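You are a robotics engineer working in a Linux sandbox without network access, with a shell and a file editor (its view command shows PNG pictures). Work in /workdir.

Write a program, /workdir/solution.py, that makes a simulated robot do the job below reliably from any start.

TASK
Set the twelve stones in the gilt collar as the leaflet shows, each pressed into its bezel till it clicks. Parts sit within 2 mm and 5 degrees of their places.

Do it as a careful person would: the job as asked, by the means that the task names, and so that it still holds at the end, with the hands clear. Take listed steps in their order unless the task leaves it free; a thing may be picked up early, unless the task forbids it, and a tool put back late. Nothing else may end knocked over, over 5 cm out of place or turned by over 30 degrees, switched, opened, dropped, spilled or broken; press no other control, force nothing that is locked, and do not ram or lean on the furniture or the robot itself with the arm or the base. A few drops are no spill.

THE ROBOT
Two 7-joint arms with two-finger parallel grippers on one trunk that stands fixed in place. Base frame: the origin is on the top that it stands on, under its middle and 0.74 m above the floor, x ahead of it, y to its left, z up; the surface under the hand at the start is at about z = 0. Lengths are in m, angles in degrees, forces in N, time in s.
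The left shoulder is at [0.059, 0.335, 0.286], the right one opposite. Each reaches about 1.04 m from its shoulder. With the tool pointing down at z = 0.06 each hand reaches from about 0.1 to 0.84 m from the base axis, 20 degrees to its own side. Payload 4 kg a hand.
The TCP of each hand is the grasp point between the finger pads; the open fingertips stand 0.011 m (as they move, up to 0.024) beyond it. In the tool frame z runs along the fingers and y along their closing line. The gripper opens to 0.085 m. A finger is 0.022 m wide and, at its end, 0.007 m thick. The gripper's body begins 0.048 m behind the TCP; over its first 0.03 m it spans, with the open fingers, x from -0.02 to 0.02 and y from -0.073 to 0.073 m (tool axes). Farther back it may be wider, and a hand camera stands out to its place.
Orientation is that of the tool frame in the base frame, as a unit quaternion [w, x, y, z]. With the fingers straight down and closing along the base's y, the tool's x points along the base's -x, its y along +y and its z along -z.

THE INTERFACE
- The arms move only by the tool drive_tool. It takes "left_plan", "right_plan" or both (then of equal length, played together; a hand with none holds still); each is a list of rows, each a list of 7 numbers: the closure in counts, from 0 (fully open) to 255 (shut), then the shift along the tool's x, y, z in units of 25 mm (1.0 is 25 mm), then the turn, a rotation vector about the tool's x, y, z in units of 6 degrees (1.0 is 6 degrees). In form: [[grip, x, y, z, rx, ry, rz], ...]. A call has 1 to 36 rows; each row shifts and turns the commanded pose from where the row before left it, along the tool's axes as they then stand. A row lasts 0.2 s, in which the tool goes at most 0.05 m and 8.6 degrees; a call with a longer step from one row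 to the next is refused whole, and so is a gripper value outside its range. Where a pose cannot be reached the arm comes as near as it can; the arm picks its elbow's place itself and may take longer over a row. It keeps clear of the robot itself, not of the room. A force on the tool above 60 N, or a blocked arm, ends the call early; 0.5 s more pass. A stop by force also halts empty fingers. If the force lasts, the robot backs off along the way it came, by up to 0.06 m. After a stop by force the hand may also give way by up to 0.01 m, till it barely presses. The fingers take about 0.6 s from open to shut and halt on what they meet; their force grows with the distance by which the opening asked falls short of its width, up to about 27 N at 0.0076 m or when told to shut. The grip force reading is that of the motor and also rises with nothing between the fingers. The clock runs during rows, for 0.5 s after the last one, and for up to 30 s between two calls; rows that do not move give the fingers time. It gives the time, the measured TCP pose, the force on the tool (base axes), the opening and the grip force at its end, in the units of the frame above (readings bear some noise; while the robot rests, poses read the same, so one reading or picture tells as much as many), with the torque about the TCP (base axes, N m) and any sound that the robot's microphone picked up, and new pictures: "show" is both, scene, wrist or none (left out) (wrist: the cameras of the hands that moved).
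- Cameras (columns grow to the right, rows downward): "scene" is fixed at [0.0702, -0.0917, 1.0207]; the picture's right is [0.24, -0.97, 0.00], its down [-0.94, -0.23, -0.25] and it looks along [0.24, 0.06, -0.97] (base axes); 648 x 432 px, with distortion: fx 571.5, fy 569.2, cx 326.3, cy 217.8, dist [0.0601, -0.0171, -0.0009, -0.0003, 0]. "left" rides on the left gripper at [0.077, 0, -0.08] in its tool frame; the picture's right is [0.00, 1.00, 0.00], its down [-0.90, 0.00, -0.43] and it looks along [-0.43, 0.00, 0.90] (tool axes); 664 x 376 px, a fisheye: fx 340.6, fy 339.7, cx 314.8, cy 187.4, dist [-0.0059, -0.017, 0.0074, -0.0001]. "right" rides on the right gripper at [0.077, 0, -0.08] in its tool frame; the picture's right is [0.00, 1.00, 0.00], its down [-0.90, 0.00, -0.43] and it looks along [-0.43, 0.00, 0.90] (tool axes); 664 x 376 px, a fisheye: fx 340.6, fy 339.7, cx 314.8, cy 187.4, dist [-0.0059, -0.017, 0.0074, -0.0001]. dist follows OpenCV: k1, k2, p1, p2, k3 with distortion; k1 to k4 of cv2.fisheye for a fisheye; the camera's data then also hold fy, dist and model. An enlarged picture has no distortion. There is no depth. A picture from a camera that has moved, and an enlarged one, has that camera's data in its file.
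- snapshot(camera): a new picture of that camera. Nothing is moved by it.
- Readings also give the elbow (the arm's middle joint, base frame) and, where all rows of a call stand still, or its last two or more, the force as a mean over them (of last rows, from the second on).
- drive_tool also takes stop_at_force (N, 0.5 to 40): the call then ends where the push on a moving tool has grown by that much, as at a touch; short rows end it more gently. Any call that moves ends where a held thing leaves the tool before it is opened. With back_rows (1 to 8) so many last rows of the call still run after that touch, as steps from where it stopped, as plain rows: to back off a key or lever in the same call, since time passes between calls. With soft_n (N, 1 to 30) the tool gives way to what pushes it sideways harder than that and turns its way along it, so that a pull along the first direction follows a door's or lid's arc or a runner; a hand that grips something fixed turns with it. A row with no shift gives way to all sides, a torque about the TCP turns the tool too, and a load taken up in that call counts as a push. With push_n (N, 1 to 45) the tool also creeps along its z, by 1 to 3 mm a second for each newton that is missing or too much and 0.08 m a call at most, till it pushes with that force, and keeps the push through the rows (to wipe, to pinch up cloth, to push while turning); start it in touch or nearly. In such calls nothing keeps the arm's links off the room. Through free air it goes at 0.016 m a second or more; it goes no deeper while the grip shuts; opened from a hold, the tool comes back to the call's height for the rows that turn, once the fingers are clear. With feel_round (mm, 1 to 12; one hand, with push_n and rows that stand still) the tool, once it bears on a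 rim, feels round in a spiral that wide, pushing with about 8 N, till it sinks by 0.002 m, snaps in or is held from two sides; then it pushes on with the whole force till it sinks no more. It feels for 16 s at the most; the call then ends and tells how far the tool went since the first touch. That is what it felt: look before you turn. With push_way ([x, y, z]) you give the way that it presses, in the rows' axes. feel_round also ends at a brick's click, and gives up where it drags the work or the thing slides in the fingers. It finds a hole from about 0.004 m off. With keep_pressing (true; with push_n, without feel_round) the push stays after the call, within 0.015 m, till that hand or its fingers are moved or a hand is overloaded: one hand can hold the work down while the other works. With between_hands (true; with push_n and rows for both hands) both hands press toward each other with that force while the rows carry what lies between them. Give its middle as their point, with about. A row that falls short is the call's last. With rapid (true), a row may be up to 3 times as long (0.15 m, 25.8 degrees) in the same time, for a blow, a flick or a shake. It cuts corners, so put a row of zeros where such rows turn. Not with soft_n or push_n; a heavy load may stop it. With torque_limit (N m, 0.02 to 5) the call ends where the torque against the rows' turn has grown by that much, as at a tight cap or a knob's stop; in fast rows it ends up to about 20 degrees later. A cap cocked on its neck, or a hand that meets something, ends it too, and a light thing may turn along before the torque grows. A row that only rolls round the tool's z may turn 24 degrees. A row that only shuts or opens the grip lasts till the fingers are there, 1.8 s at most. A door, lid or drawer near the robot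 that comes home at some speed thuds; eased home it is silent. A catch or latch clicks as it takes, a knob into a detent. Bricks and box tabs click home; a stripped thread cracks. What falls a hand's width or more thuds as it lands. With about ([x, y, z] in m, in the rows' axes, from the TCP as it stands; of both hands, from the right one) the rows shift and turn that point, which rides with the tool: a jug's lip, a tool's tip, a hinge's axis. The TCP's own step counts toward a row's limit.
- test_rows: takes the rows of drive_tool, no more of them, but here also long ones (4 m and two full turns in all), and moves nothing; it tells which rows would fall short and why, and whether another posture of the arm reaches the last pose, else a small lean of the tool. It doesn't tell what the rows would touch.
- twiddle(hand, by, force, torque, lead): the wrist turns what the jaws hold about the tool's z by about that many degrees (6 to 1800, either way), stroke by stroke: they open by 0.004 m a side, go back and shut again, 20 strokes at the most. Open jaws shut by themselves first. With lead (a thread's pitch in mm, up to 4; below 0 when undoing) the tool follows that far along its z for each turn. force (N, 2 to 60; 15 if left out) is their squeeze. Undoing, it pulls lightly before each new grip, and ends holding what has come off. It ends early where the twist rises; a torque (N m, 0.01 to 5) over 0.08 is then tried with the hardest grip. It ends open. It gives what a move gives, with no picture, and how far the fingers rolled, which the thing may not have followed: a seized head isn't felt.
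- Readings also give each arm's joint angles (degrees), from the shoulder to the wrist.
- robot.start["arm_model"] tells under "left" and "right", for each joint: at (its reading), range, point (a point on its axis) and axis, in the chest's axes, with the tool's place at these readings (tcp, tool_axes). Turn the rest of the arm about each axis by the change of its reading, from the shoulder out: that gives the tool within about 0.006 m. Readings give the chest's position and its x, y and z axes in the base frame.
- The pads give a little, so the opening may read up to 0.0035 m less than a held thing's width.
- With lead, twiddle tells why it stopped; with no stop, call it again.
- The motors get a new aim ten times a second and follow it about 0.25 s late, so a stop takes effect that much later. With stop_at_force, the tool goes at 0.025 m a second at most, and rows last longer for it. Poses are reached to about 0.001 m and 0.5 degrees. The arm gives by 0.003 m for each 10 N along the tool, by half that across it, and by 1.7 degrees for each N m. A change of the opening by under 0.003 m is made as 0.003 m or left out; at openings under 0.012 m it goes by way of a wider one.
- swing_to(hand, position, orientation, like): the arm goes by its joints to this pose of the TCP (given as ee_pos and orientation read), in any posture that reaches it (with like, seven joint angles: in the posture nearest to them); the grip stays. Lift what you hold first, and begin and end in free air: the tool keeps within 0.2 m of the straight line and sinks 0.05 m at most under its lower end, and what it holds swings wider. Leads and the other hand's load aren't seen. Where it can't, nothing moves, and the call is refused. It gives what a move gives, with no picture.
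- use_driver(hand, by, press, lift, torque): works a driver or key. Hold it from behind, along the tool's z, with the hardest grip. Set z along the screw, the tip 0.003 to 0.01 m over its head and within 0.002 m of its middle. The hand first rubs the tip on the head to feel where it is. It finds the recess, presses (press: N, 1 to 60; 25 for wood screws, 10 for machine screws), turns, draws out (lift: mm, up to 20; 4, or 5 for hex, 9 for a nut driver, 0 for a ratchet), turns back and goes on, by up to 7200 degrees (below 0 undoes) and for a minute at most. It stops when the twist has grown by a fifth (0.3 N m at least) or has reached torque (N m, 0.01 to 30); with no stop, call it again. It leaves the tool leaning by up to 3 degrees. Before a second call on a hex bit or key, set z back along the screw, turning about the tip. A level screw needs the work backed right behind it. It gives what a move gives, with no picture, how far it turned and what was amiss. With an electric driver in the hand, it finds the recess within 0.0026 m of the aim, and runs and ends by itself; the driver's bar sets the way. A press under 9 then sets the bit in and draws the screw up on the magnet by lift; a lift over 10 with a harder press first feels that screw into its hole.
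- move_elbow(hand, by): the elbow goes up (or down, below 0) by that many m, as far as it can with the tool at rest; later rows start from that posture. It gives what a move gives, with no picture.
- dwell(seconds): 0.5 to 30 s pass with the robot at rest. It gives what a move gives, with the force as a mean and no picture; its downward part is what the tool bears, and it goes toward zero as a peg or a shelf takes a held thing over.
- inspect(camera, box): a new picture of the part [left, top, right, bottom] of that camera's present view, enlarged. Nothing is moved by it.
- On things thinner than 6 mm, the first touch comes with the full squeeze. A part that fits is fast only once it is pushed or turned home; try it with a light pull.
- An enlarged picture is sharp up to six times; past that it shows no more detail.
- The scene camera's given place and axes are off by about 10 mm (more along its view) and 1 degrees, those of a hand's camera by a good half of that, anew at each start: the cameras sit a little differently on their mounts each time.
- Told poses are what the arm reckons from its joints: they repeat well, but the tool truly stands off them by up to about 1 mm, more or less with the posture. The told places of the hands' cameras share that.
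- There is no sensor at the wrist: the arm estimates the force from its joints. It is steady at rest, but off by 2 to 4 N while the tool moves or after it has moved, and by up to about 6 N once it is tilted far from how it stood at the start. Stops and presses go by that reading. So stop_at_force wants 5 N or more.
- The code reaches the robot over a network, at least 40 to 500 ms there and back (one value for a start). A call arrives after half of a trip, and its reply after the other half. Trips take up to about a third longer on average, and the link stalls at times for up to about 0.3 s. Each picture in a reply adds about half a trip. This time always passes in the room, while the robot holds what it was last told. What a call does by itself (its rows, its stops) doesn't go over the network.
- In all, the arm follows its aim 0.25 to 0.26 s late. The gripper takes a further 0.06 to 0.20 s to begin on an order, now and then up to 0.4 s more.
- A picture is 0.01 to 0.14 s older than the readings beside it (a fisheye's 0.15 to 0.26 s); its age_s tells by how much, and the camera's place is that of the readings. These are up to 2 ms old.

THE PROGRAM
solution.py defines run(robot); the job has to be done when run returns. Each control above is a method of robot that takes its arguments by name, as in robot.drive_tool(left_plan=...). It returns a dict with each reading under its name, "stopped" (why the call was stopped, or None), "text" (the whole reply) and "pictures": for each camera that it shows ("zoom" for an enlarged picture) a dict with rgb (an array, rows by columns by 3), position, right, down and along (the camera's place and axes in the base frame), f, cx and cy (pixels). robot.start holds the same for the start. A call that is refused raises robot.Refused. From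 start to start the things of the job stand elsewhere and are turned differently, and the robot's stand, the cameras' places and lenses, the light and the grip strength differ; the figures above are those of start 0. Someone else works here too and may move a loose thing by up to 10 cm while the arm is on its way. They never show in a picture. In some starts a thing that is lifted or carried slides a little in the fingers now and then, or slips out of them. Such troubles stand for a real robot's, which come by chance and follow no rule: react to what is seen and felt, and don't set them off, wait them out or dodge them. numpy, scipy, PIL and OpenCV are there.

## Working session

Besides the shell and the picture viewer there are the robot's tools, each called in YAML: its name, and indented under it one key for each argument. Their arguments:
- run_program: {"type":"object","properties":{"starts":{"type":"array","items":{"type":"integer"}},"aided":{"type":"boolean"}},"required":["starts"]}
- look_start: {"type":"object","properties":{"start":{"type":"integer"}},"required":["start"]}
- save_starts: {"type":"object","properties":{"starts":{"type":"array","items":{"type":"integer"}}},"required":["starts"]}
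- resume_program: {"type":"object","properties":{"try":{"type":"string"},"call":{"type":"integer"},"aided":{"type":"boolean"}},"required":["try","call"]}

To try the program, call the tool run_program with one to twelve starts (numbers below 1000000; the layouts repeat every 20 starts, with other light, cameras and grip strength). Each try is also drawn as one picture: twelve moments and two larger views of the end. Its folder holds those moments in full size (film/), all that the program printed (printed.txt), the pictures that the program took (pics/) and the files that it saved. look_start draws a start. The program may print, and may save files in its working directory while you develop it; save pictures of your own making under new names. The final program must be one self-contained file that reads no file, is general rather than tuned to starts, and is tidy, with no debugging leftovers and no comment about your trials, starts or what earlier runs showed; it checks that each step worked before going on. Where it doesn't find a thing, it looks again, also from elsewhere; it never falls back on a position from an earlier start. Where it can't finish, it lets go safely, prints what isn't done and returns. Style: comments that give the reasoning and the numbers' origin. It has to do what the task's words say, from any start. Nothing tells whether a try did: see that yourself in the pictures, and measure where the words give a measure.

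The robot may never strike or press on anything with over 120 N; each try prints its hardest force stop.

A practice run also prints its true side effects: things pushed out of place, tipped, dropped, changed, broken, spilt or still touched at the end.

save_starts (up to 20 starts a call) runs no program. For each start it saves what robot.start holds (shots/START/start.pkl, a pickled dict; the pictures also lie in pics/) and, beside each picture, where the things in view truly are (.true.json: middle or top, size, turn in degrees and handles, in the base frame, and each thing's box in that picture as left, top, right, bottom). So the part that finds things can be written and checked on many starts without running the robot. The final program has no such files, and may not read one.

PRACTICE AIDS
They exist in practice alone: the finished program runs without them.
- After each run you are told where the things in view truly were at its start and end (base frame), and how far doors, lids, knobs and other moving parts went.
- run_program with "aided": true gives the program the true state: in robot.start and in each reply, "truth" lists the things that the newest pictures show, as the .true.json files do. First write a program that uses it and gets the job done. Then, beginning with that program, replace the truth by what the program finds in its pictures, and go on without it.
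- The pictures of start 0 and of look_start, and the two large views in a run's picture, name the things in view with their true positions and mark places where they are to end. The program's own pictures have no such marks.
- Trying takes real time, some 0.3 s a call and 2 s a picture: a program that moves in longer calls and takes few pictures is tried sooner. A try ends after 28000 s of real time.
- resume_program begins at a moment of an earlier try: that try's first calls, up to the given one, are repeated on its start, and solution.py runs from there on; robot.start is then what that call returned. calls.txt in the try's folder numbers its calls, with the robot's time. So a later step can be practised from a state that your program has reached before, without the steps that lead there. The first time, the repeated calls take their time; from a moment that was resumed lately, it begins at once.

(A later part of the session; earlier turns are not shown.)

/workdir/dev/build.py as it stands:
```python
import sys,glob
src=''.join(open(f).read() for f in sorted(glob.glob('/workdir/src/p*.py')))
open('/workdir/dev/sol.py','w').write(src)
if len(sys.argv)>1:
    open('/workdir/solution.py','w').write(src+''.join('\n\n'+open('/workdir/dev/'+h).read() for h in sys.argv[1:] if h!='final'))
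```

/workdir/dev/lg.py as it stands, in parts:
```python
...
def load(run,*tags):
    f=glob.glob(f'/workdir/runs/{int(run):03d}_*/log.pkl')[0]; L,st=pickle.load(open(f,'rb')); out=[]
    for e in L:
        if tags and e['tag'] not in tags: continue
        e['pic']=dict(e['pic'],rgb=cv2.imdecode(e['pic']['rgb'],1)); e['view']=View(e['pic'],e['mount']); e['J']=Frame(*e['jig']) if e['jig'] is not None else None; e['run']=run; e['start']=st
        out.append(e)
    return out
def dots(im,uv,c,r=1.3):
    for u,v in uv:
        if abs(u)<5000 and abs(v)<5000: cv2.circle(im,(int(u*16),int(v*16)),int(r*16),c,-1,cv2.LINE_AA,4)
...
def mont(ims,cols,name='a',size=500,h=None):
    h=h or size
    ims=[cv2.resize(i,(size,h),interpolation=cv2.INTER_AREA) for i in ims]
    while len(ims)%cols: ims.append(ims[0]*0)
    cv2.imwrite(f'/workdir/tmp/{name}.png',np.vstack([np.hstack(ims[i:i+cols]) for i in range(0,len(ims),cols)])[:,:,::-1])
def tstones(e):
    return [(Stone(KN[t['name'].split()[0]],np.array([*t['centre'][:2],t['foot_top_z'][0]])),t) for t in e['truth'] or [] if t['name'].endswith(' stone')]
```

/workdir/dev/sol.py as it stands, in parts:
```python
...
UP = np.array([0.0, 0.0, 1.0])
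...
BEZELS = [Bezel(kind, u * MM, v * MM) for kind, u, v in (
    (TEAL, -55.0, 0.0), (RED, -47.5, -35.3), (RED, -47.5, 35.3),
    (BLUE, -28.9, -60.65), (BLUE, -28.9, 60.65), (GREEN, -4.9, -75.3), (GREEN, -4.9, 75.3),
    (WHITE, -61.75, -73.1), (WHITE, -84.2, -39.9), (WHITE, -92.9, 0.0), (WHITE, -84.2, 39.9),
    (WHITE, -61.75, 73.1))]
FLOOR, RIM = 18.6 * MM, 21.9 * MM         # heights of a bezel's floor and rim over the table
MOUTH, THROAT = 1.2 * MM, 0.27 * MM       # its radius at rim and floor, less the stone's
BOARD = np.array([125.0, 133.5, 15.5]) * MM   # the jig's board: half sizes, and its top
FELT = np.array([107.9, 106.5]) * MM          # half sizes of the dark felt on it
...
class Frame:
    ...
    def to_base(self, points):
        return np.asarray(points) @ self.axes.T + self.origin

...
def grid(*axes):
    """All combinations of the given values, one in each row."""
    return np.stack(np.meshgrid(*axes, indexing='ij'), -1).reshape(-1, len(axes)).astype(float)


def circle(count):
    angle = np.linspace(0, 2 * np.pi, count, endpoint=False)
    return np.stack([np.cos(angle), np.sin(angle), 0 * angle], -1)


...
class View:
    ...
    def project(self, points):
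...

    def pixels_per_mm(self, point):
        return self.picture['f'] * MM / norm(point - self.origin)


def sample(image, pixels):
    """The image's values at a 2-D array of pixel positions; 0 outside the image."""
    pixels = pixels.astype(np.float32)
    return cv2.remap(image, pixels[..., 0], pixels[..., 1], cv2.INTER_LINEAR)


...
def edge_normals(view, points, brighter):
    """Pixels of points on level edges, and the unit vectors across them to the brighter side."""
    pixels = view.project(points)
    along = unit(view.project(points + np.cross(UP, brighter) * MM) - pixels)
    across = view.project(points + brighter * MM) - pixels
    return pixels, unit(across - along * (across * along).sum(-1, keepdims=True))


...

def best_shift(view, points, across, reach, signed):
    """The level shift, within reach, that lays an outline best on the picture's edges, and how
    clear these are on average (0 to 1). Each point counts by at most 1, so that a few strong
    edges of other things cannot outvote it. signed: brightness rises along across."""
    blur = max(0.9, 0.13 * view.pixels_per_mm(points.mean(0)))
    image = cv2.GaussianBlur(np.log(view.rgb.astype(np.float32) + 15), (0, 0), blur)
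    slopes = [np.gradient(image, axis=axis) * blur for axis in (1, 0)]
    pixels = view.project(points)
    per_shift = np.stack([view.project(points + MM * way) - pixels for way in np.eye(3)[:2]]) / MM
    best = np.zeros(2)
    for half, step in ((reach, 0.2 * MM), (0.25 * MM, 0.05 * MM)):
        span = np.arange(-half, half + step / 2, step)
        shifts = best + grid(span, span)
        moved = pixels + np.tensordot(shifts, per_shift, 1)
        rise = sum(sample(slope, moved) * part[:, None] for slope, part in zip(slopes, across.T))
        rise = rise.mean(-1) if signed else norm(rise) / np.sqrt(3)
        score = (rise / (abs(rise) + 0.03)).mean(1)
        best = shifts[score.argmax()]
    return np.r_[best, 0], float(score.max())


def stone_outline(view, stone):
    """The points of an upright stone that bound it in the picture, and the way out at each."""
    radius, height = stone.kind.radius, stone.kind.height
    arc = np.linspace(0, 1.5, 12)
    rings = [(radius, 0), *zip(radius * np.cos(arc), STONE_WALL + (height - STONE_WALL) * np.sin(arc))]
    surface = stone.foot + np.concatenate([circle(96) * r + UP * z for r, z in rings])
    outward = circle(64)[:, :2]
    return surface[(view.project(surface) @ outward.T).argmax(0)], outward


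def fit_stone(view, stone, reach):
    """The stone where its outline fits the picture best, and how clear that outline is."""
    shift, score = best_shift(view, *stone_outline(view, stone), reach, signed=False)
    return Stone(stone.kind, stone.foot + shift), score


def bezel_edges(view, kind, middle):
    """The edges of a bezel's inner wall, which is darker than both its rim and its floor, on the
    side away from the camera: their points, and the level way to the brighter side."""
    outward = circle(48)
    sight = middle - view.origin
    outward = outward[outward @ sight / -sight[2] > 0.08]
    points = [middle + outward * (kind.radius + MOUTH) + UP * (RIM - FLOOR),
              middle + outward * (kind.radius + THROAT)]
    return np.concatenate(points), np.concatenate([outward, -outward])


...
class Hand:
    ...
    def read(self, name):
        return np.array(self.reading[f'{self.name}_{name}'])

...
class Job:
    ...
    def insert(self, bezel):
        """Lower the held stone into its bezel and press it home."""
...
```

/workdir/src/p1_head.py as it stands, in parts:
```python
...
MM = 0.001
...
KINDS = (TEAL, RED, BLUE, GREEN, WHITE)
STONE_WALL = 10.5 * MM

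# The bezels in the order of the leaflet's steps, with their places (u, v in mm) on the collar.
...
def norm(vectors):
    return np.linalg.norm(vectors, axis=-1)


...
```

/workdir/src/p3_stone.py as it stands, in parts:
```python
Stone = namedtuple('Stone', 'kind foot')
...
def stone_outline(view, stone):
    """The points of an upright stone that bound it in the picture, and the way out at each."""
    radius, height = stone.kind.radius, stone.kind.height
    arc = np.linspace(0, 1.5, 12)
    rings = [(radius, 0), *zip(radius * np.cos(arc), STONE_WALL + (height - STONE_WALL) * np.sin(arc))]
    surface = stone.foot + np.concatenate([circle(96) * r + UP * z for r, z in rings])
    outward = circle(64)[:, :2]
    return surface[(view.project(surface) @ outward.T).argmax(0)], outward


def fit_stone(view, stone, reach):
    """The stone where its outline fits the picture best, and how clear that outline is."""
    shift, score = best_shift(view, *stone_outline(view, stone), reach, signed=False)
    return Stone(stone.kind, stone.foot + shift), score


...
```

```bash
cd /workdir && ls runs/007_start0 runs/007_start0/film | head -40 && tail -30 runs/007_start0/printed.txt | cut -c1-220
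```

```text
runs/007_start0:
calls.txt
film
film.png
log.pkl
pics
printed.txt
solution.py

runs/007_start0/film:
00_0s.png
01_23s.png
02_48s.png
03_83s.png
04_108s.png
05_145s.png
06_204s.png
07_265s.png
08_332s.png
09_415s.png
10_515s.png
11_612s.png
273 575 insert/rise/move r 2  [0.2464 0.0268 0.0877] F [-0.9, 2.5, -0.2] w 0.0196 0.1 q [31, 40, -47, 111, 41, 47, 109]  
   > choose ('white', array([ 0.177, -0.291,  0.   ]), 'left')
275 585 park/reach/reach r 36  [ 0.0791 -0.6355  0.4199] F [1.4, 2.1, -0.6] w 0.0196 0.1 q [-48, -2, 37, 88, 2, 94, 106]  
276 586 park/reach/reach r 3  [ 0.06   -0.7096  0.4196] F [1.1, 1.5, -0.2] w 0.0196 0.0 q [-55, 10, 44, 77, -7, 96, 98]  
277 588 pick/open_to/rest l 1  [0.0598 0.7102 0.4199] F [1.1, 0.7, -1.1] w 0.0268 0.0 q [-37, 16, 74, 78, -15, 98, -132]  
Trying again: the left arm finds no clear way to [ 0.179 -0.295  0.075].
   > choose ('white', array([ 0.177, -0.291,  0.   ]), 'left')
278 591 pick/open_to/rest l 1  [0.0598 0.7102 0.4199] F [1.1, 0.8, -1.1] w 0.0268 0.0 q [-37, 16, 74, 78, -15, 98, -132]  
Trying again: the left arm finds no clear way to [ 0.179 -0.295  0.075].
   > choose ('white', array([ 0.177, -0.291,  0.   ]), 'left')
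279 594 pick/open_to/rest l 1  [0.0598 0.7102 0.4199] F [1.1, 0.8, -1.1] w 0.0268 0.1 q [-37, 16, 74, 78, -15, 98, -132]  
Trying again: the left arm finds no clear way to [ 0.179 -0.295  0.075].
   > choose ('white', array([ 0.177, -0.291,  0.   ]), 'left')
280 597 pick/open_to/rest l 1  [0.0598 0.7102 0.4199] F [1.2, 0.7, -1.1] w 0.0268 0.1 q [-37, 16, 74, 78, -15, 98, -132]  
Trying again: the left arm finds no clear way to [ 0.179 -0.295  0.075].
   > choose ('white', array([ 0.177, -0.291,  0.   ]), 'left')
281 600 pick/open_to/rest l 1  [0.0598 0.7102 0.4199] F [1.2, 0.8, -1.1] w 0.0268 0.1 q [-37, 16, 74, 78, -15, 98, -132]  
Trying again: the left arm finds no clear way to [ 0.179 -0.295  0.075].
   > choose ('white', array([ 0.177, -0.291,  0.   ]), 'left')
282 603 pick/open_to/rest l 1  [0.0598 0.7102 0.4199] F [1.2, 0.8, -1.0] w 0.0268 0.1 q [-37, 16, 74, 78, -15, 98, -132]  
Trying again: the left arm finds no clear way to [ 0.179 -0.295  0.075].
   > choose ('white', array([ 0.177, -0.291,  0.   ]), 'left')
283 606 pick/open_to/rest l 1  [0.0598 0.7102 0.4199] F [1.2, 0.8, -1.0] w 0.0268 0.1 q [-37, 16, 74, 78, -15, 98, -132]  
Trying again: the left arm finds no clear way to [ 0.179 -0.295  0.075].
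   > choose ('white', array([ 0.177, -0.291,  0.   ]), 'left')
284 609 pick/open_to/rest l 1  [0.0598 0.7102 0.4199] F [1.1, 0.8, -1.0] w 0.0268 0.1 q [-37, 16, 74, 78, -15, 98, -132]  
Trying again: the left arm finds no clear way to [ 0.179 -0.295  0.075].
Stopped: a white stone could not be set.
285 612 finish/rise/move l 5  [0.0597 0.7101 0.5003] F [0.5, 0.4, -0.9] w 0.0268 0.1 q [-46, 18, 72, 59, -19, 114, -131]  
Not set: white.
```

View /workdir/start0/pics/000_scene.png

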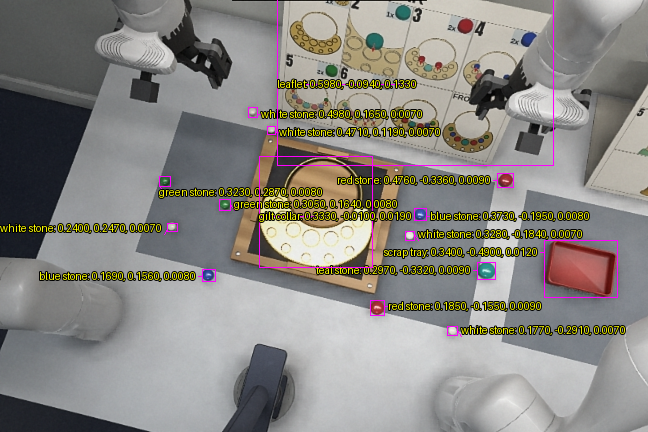

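```bash
cd /workdir && python3 - <<'E'
import re
p='src/p3_stone.py'; s=open(p).read()
s=s.replace("""    rings = [(radius, 0), *zip(radius * np.cos(arc), STONE_WALL + (height - STONE_WALL) * np.sin(arc))]
""","""    dome = zip(radius * np.cos(arc), STONE_WALL + (height - STONE_WALL) * np.sin(arc))
    rings = [(radius, STONE_CHAMFER), *dome]
""")
open(p,'w').write(s)
p='src/p1_head.py'; s=open(p).read()
s=s.replace("STONE_WALL = 10.5 * MM\n","STONE_CHAMFER, STONE_WALL = 0.7 * MM, 10.2 * MM   # where the cylinder begins and ends\n")
open(p,'w').write(s)
E
python3 dev/build.py
cat > tmp/t1.py <<'E'
import sys; sys.path.insert(0,'/workdir/dev')
from lg import *
L=load(7,'see_in_hand'); ims=[]
for e in L:
    v=e['view']; T=tstones(e)
    st,t=min(T,key=lambda x:norm(x[0].foot[:2]-e['p'][:2]))
    R=e['R']; across=R[:,1]
    c=Stone(st.kind,st.foot-across*(across@(st.foot-e['p'])))
    f,sc=fit_stone(v,c,3*MM)
    print(st.kind.name,'truth in tool',R.T@(st.foot-e['p'])*1000,'fit',R.T@(f.foot-e['p'])*1000,round(sc,2),e['opening'])
    im=v.rgb.copy(); dots(im,v.project(stone_outline(v,f)[0]),(255,0,255),2); ims.append(im)
mont(ims,4,'a',400)
E
python3 tmp/t1.py
```

```text
teal truth in tool [-0.045  0.219 29.3  ] fit [ 0.592 -0.327 29.3  ] 0.66 0.03
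red truth in tool [ 0.192  0.839 29.402] fit [ 0.497 -0.228 29.403] 0.6 0.0248
red truth in tool [ 0.805  0.885 29.194] fit [ 1.691 -0.165 29.194] 0.65 0.0248
blue truth in tool [ 0.777 -1.061 29.2  ] fit [ 1.944 -0.107 29.2  ] 0.6 0.0208
blue truth in tool [ 0.436  0.222 29.902] fit [ 1.182  0.606 29.905] 0.61 0.0208
green truth in tool [ 0.18   0.258 29.799] fit [ 1.169  0.146 29.795] 0.6 0.018
green truth in tool [ 0.236 -0.382 30.998] fit [ 2.07   0.67  30.991] 0.66 0.018
white truth in tool [ 0.08  -0.052 29.5  ] fit [ 1.089  0.35  29.502] 0.66 0.0148
white truth in tool [ 0.159 -0.014 29.2  ] fit [ 1.15   0.285 29.195] 0.67 0.0148
white truth in tool [ 0.    -0.184 29.7  ] fit [-0.1    0.35  29.701] 0.63 0.0148
white truth in tool [ 0.055 -0.78  30.499] fit [ 1.74   0.863 30.496] 0.55 0.0148
```

View /workdir/tmp/a.png

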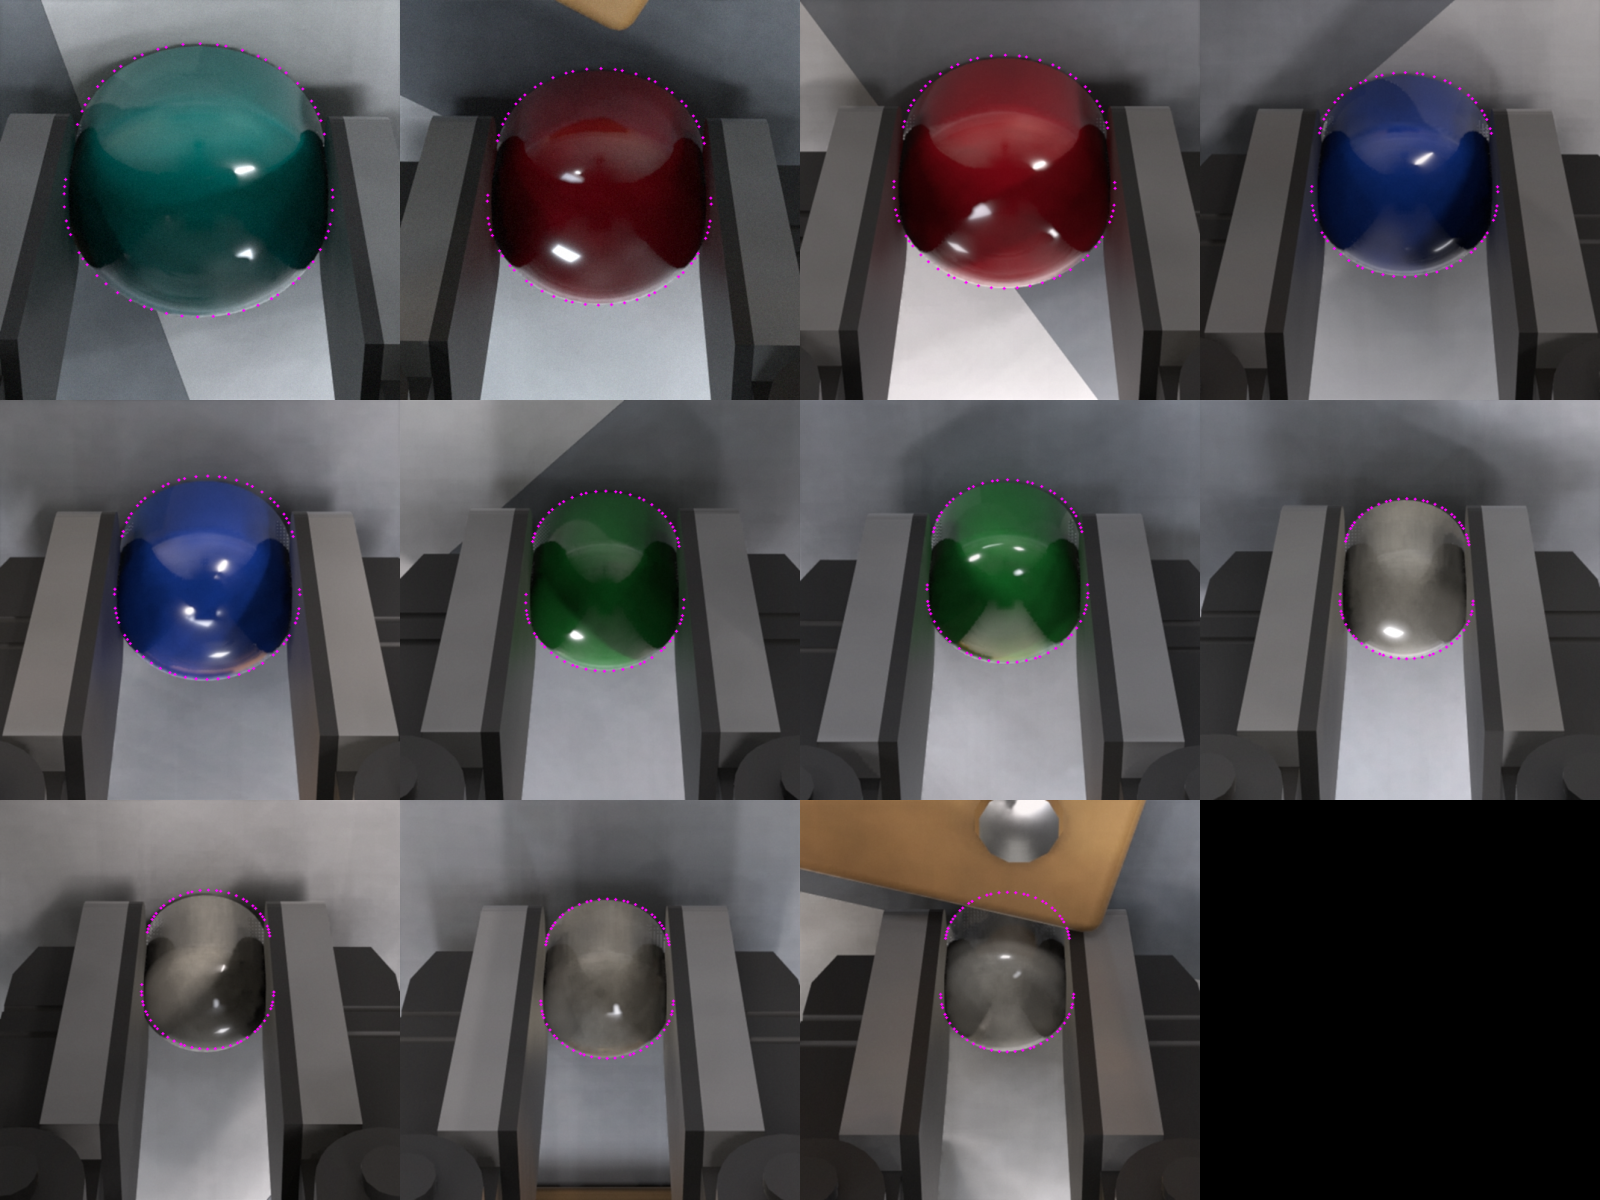

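```bash
cd /workdir && cat > tmp/t2.py <<'E'
import sys; sys.path.insert(0,'/workdir/dev')
from lg import *
L=load(7,'see_bezel'); ims=[]; ims2=[]
for e in L:
    v=e['view']; b=BEZELS[e['done']]; seat=e['J'].to_base([b.u,b.v,FLOOR])
    im=v.rgb.copy(); ims.append(im)
    l=np.log(cv2.GaussianBlur(v.rgb.astype(np.float32),(0,0),1.5)+10)
    c=l[...,2]-l[...,0]
    m=np.median(c); g=np.clip((c-m)*400+128,0,255).astype(np.uint8); g=np.dstack([g]*3)
    dots(g,v.project(seat+circle(24)*(b.kind.radius+MOUTH)+UP*(RIM-FLOOR)),(255,0,0),2)
    ims2.append(g)
mont(ims,4,'a',400); mont(ims2,4,'b',400)
E
python3 tmp/t2.py
```

```text
(no output)
```

View /workdir/tmp/a.png

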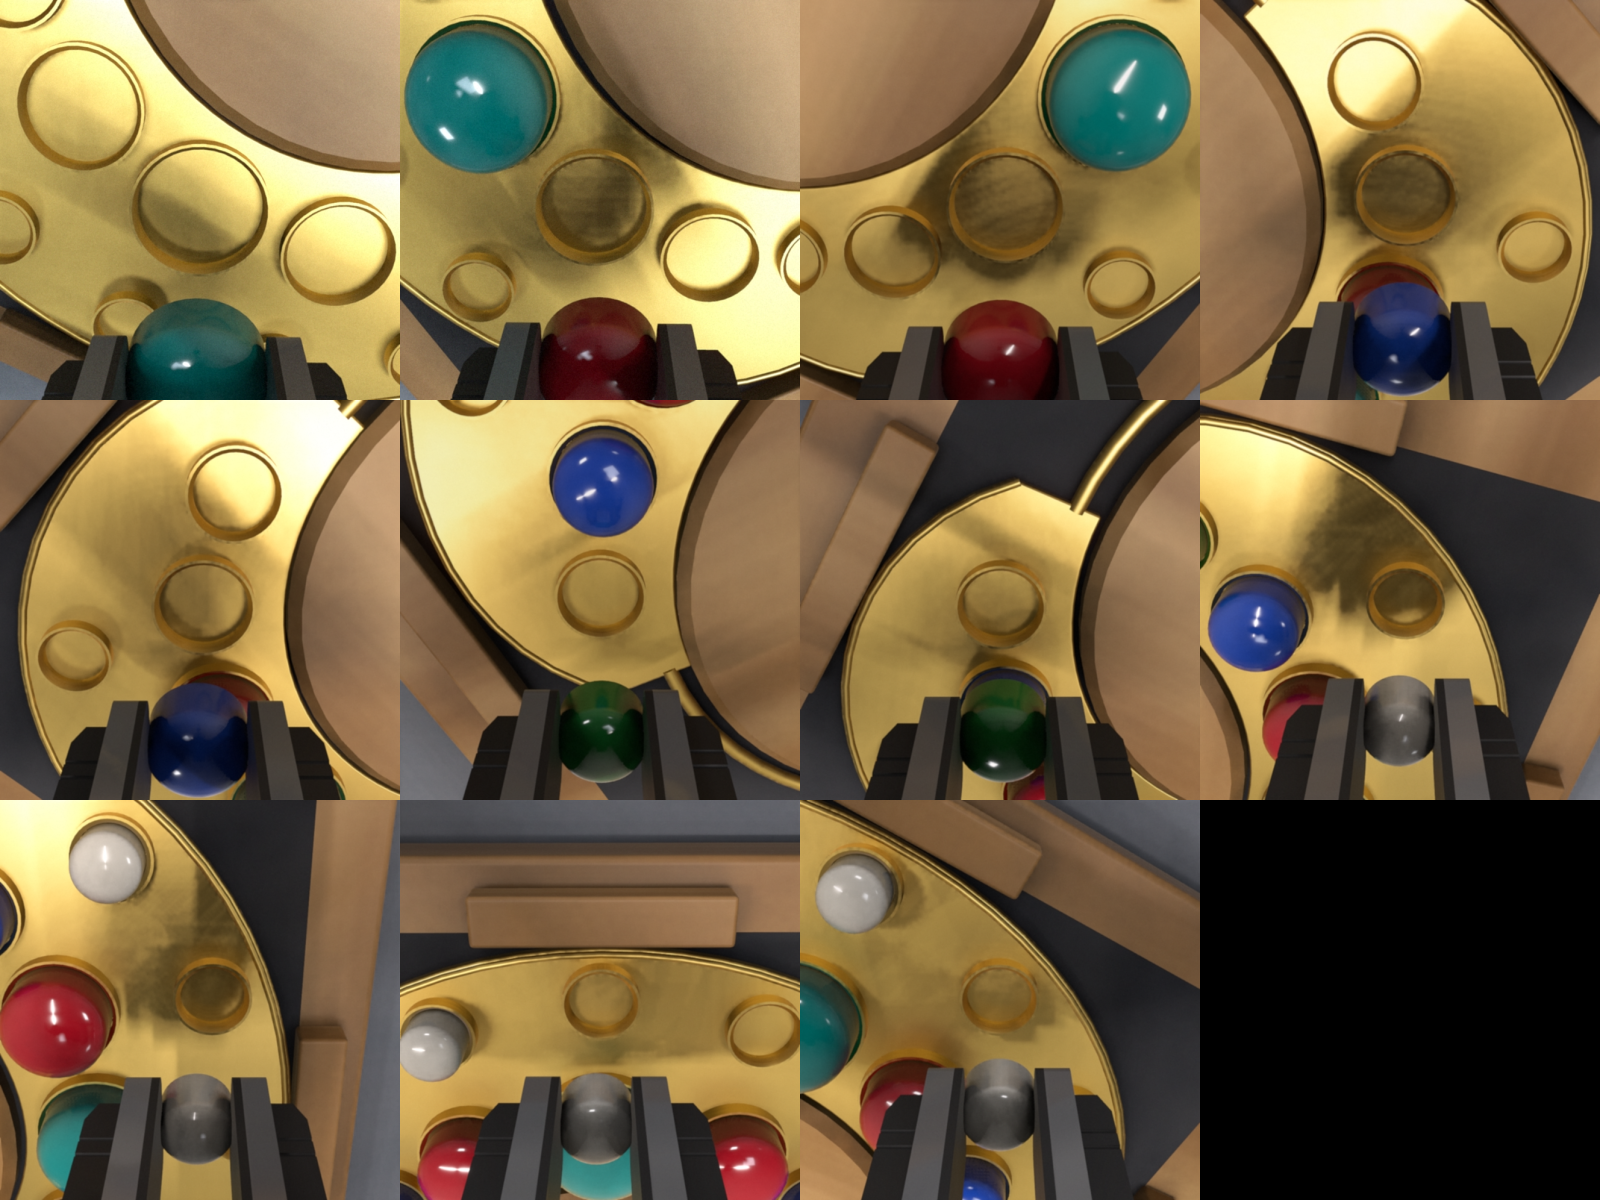

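View /workdir/tmp/b.png

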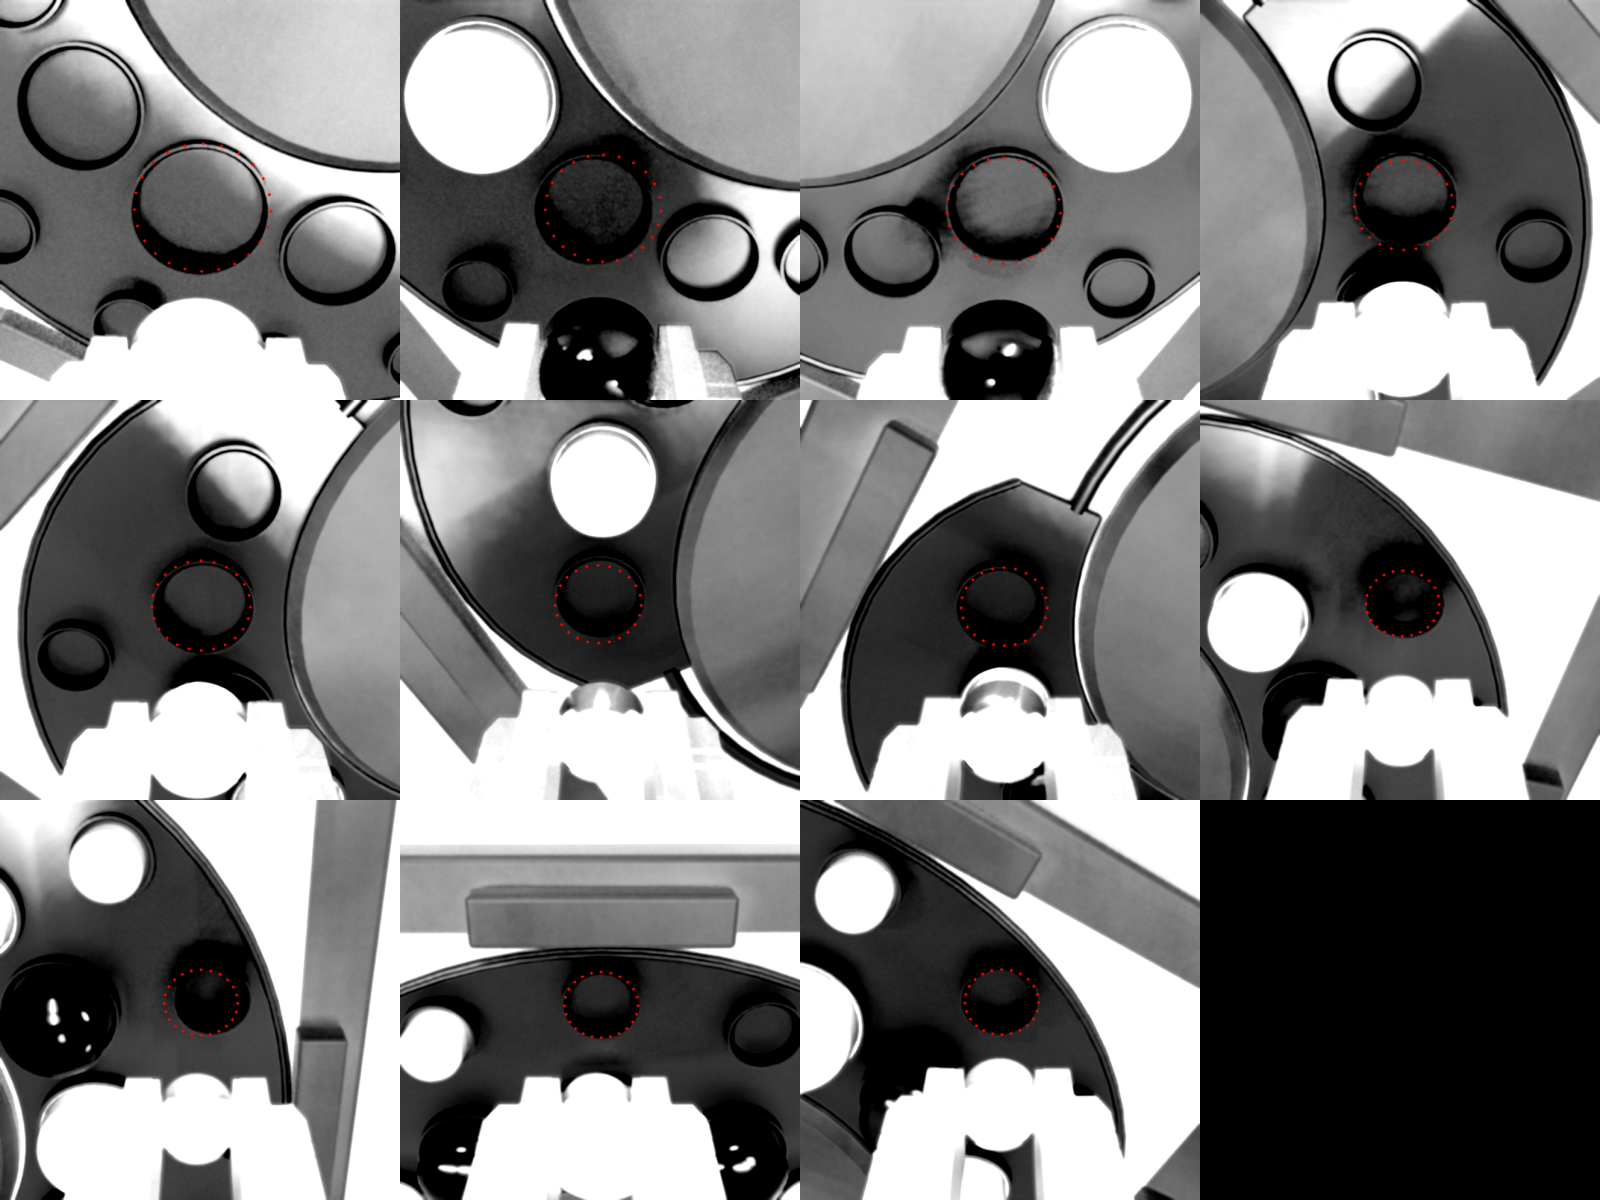

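```bash
cd /workdir && cat > tmp/t2.py <<'E'
import sys; sys.path.insert(0,'/workdir/dev')
from lg import *
L=load(7,'see_bezel'); ims=[]
for i in (0,1,2,5,7,9):
    e=L[i]
    v=e['view']; b=BEZELS[e['done']]; seat=e['J'].to_base([b.u,b.v,FLOOR])
    c=v.project(seat+UP*.002); h=int((b.kind.radius+.007)/MM*v.pixels_per_mm(seat)*1.15)
    cr=lambda im: im[int(c[1])-h:int(c[1])+h,int(c[0])-h:int(c[0])+h]
    l=np.log(cv2.GaussianBlur(v.rgb.astype(np.float32),(0,0),1.0)+10)
    ims.append(cr(v.rgb))
    for ch in (l[...,1]-l[...,0],l[...,2]-l[...,0]):
        g=cr(ch); lo,hi=np.percentile(g,[1,90]); g=np.clip((g-lo)/(hi-lo)*255,0,255).astype(np.uint8); ims.append(np.dstack([g]*3))
    print(v.pixels_per_mm(seat))
mont(ims,6,'a',300)
E
python3 tmp/t2.py
```

```text
6.822481044272252
6.855420155871867
6.733727085939041
6.8595997725945805
6.855306030802165
6.876579647710942
```

View /workdir/tmp/a.png

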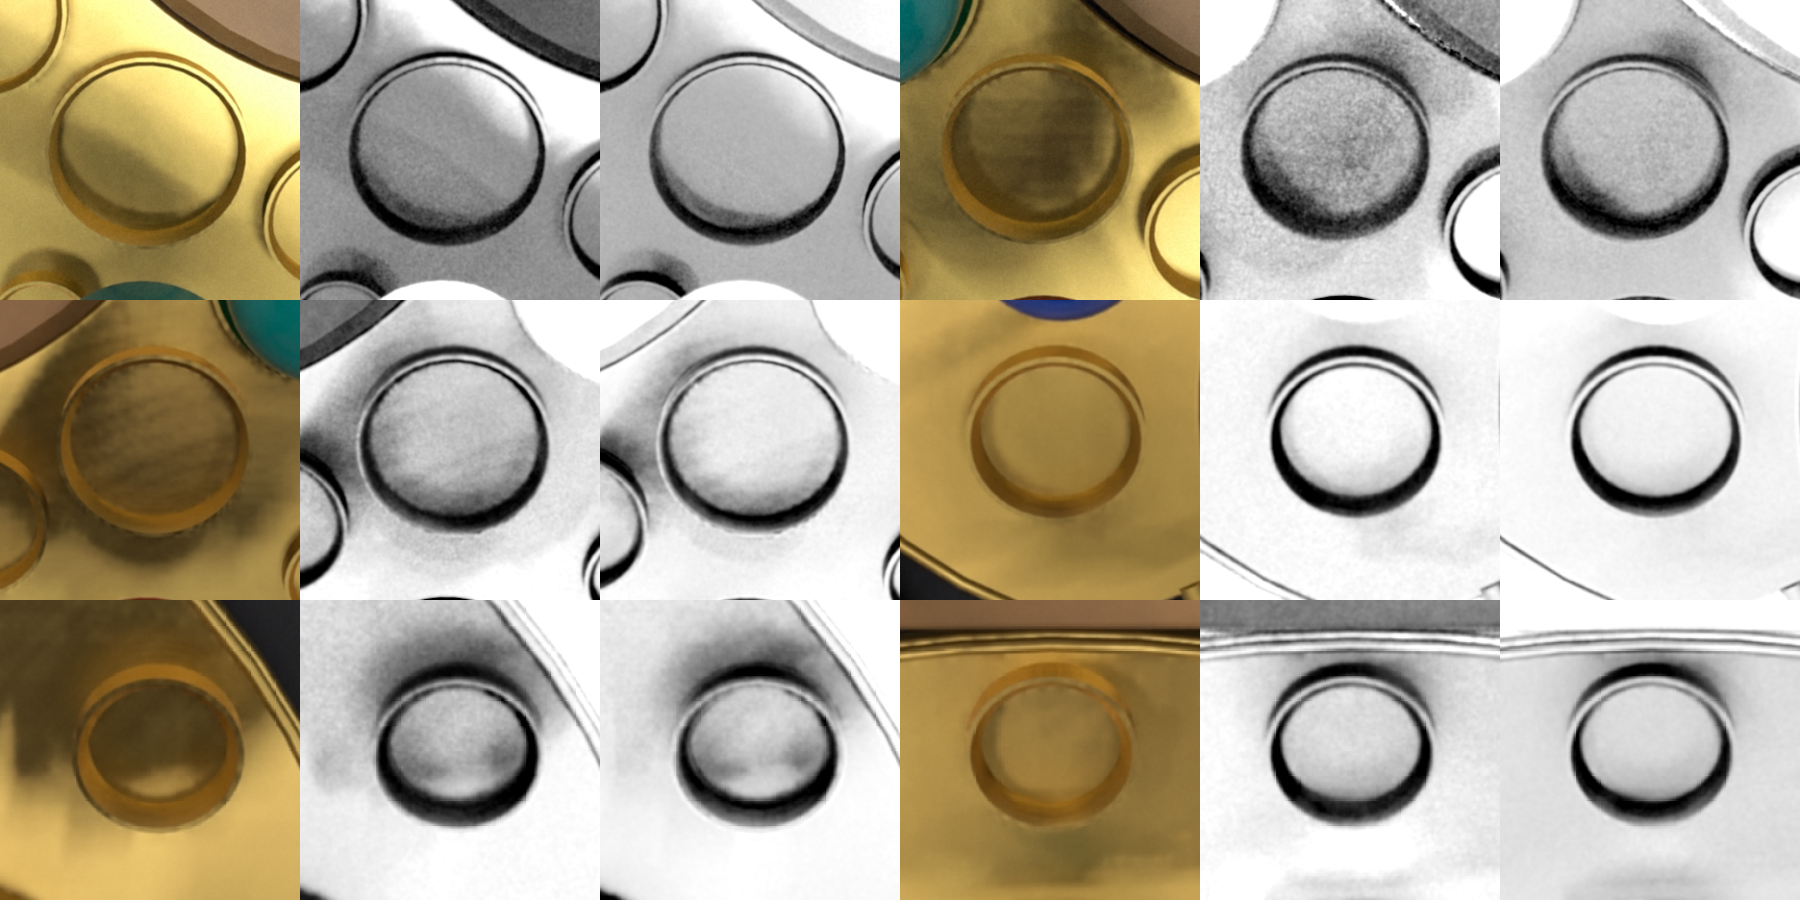

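```bash
cd /workdir && python3 - <<'E'
p='src/p3_stone.py'; s=open(p).read()
a=s.index('def best_shift'); b=s.index('def stone_outline')
s=s[:a]+'''def best_shift(view, image, points, across, reach):
    """The level shift, within reach, that lays an outline best on the image's edges, and how
    clear these are on average (0 to 1). Each point counts by at most 1, so that a few strong
    edges of other things cannot outvote it. A one-channel image must rise along across; in a
    colour image any change counts."""
    blur = max(0.9, 0.13 * view.pixels_per_mm(points.mean(0)))
    image = cv2.GaussianBlur(image, (0, 0), blur)
    slopes = [np.gradient(image, axis=axis) * blur for axis in (1, 0)]
    pixels = view.project(points)
    per_shift = np.stack([view.project(points + MM * way) - pixels for way in np.eye(3)[:2]]) / MM
    best = np.zeros(2)
    for half, step in ((reach, 0.2 * MM), (0.25 * MM, 0.05 * MM)):
        span = np.arange(-half, half + step / 2, step)
        shifts = best + grid(span, span)
        moved = pixels + np.tensordot(shifts, per_shift, 1)
        rise = sum(np.atleast_3d(sample(slope, moved)) * part[:, None]
                   for slope, part in zip(slopes, across.T))
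        rise = rise[..., 0] if image.ndim == 2 else norm(rise) / np.sqrt(3)
        score = (rise / (abs(rise) + 0.03)).mean(1)
        best = shifts[score.argmax()]
    return np.r_[best, 0], float(score.max())


'''+s[b:]
s=s.replace("best_shift(view, *stone_outline(view, stone), reach, signed=False)","best_shift(view, view.logs(), *stone_outline(view, stone), reach)")
a=s.index('def bezel_edges')
s=s[:a]+'''def fit_bezel(view, kind, seat):
    """The middle of an empty bezel's floor, near seat, and how clear its edges are. The gilt
    mirrors the dark hand, so brightness tells little; but the walls, which mirror gilt in gilt,
    are more orange than rim and floor in any light."""
    outward = circle(48)
    sight = seat - view.origin
    facing = outward @ sight / -sight[2]
    far, near, rim = outward[facing > 0.1], outward[facing < -0.1], seat + UP * (RIM - FLOOR)
    points = np.concatenate([rim + outward * (kind.radius + MOUTH),
                             seat + far * (kind.radius + THROAT),
                             rim + near * (kind.radius + LIP)])
    _, across = edge_normals(view, points, np.concatenate([outward, -far, -near]))
    logs = view.logs()
    shift, score = best_shift(view, logs[..., 2] - logs[..., 0], points, across, 4 * MM)
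    return seat + shift, score


'''
open(p,'w').write(s)
p='src/p2_view.py'; s=open(p).read()
s=s.replace('''    def pixels_per_mm(self, point):''','''    def logs(self):
        """Logarithms of the colours: their differences do not change with the light's strength."""
        return np.log(self.rgb.astype(np.float32) + 15)

    def pixels_per_mm(self, point):''')
open(p,'w').write(s)
p='src/p1_head.py'; s=open(p).read()
s=s.replace("MOUTH, THROAT = 1.2 * MM, 0.27 * MM       # its radius at rim and floor, less the stone's\n",
"THROAT, MOUTH, LIP = 0.27 * MM, 1.2 * MM, 2.0 * MM   # its radii, less the stone's, from the floor out\n")
open(p,'w').write(s)
E
python3 dev/build.py
cat > tmp/t2.py <<'E'
import sys; sys.path.insert(0,'/workdir/dev')
import sol
from lg import *
L=load(7,'see_bezel'); ims=[]
for lip in (1.7,1.9,2.1,2.3):
  for mouth in (1.0,1.2,1.4):
    sol.LIP=lip*MM; sol.MOUTH=mouth*MM
    print(lip,mouth,np.mean([fit_bezel(e['view'],BEZELS[e['done']].kind,e['J'].to_base([*BEZELS[e['done']][1:],FLOOR]))[1] for e in L]))
sol.LIP=2*MM; sol.MOUTH=1.2*MM
for e in L:
    v=e['view']; b=BEZELS[e['done']]; seat=e['J'].to_base([b.u,b.v,FLOOR])
    f,sc=fit_bezel(v,b.kind,seat)
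    col=[t for t in e['truth'] if t['name']=='gilt collar'][0]
    print(b.kind.name,(f-seat)[:2]*1000,round(sc,2),col['centre'],col['yaw'])
    c=v.project(seat+UP*.002); h=int((b.kind.radius+.007)/MM*v.pixels_per_mm(seat)*1.15)
    im=v.rgb.copy(); dots(im,v.project(f+circle(24)*(b.kind.radius+MOUTH)+UP*(RIM-FLOOR)),(0,0,255),1)
    ims.append(im[int(c[1])-h:int(c[1])+h,int(c[0])-h:int(c[0])+h])
mont(ims,6,'a',300)
E
python3 tmp/t2.py
```

```text
1.7 1.0 0.6611940431344426
1.7 1.2 0.6696704690409603
1.7 1.4 0.566163273819767
1.9 1.0 0.6569221241338938
1.9 1.2 0.6716112838151687
1.9 1.4 0.5819022952439444
2.1 1.0 0.6063778627302661
2.1 1.2 0.6349491493295961
2.1 1.4 0.5573172201550527
2.3 1.0 0.5118946328817009
2.3 1.2 0.5551543819207766
2.3 1.4 0.4894435653013503
teal [-1.    0.15] 0.69 [0.333, -0.01, 0.019] -90.0
red [-2.25  0.75] 0.6 [0.332, -0.009, 0.019] -90.0
red [-0.05 -0.9 ] 0.64 [0.334, -0.01, 0.019] -89.0
blue [ 0.95 -1.7 ] 0.63 [0.334, -0.011, 0.019] -89.0
blue [-0.05 -0.8 ] 0.68 [0.333, -0.011, 0.019] -91.0
green [-1.3   1.35] 0.71 [0.333, -0.009, 0.019] -90.0
green [-0.6  0.6] 0.68 [0.334, -0.009, 0.019] -90.0
white [-0.7 -0.1] 0.61 [0.333, -0.009, 0.019] -90.0
white [-2.7  -0.85] 0.62 [0.332, -0.011, 0.019] -91.0
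white [-0.1  -0.05] 0.7 [0.334, -0.009, 0.019] -90.0
white [-0.2  -0.75] 0.7 [0.334, -0.01, 0.019] -90.0
```

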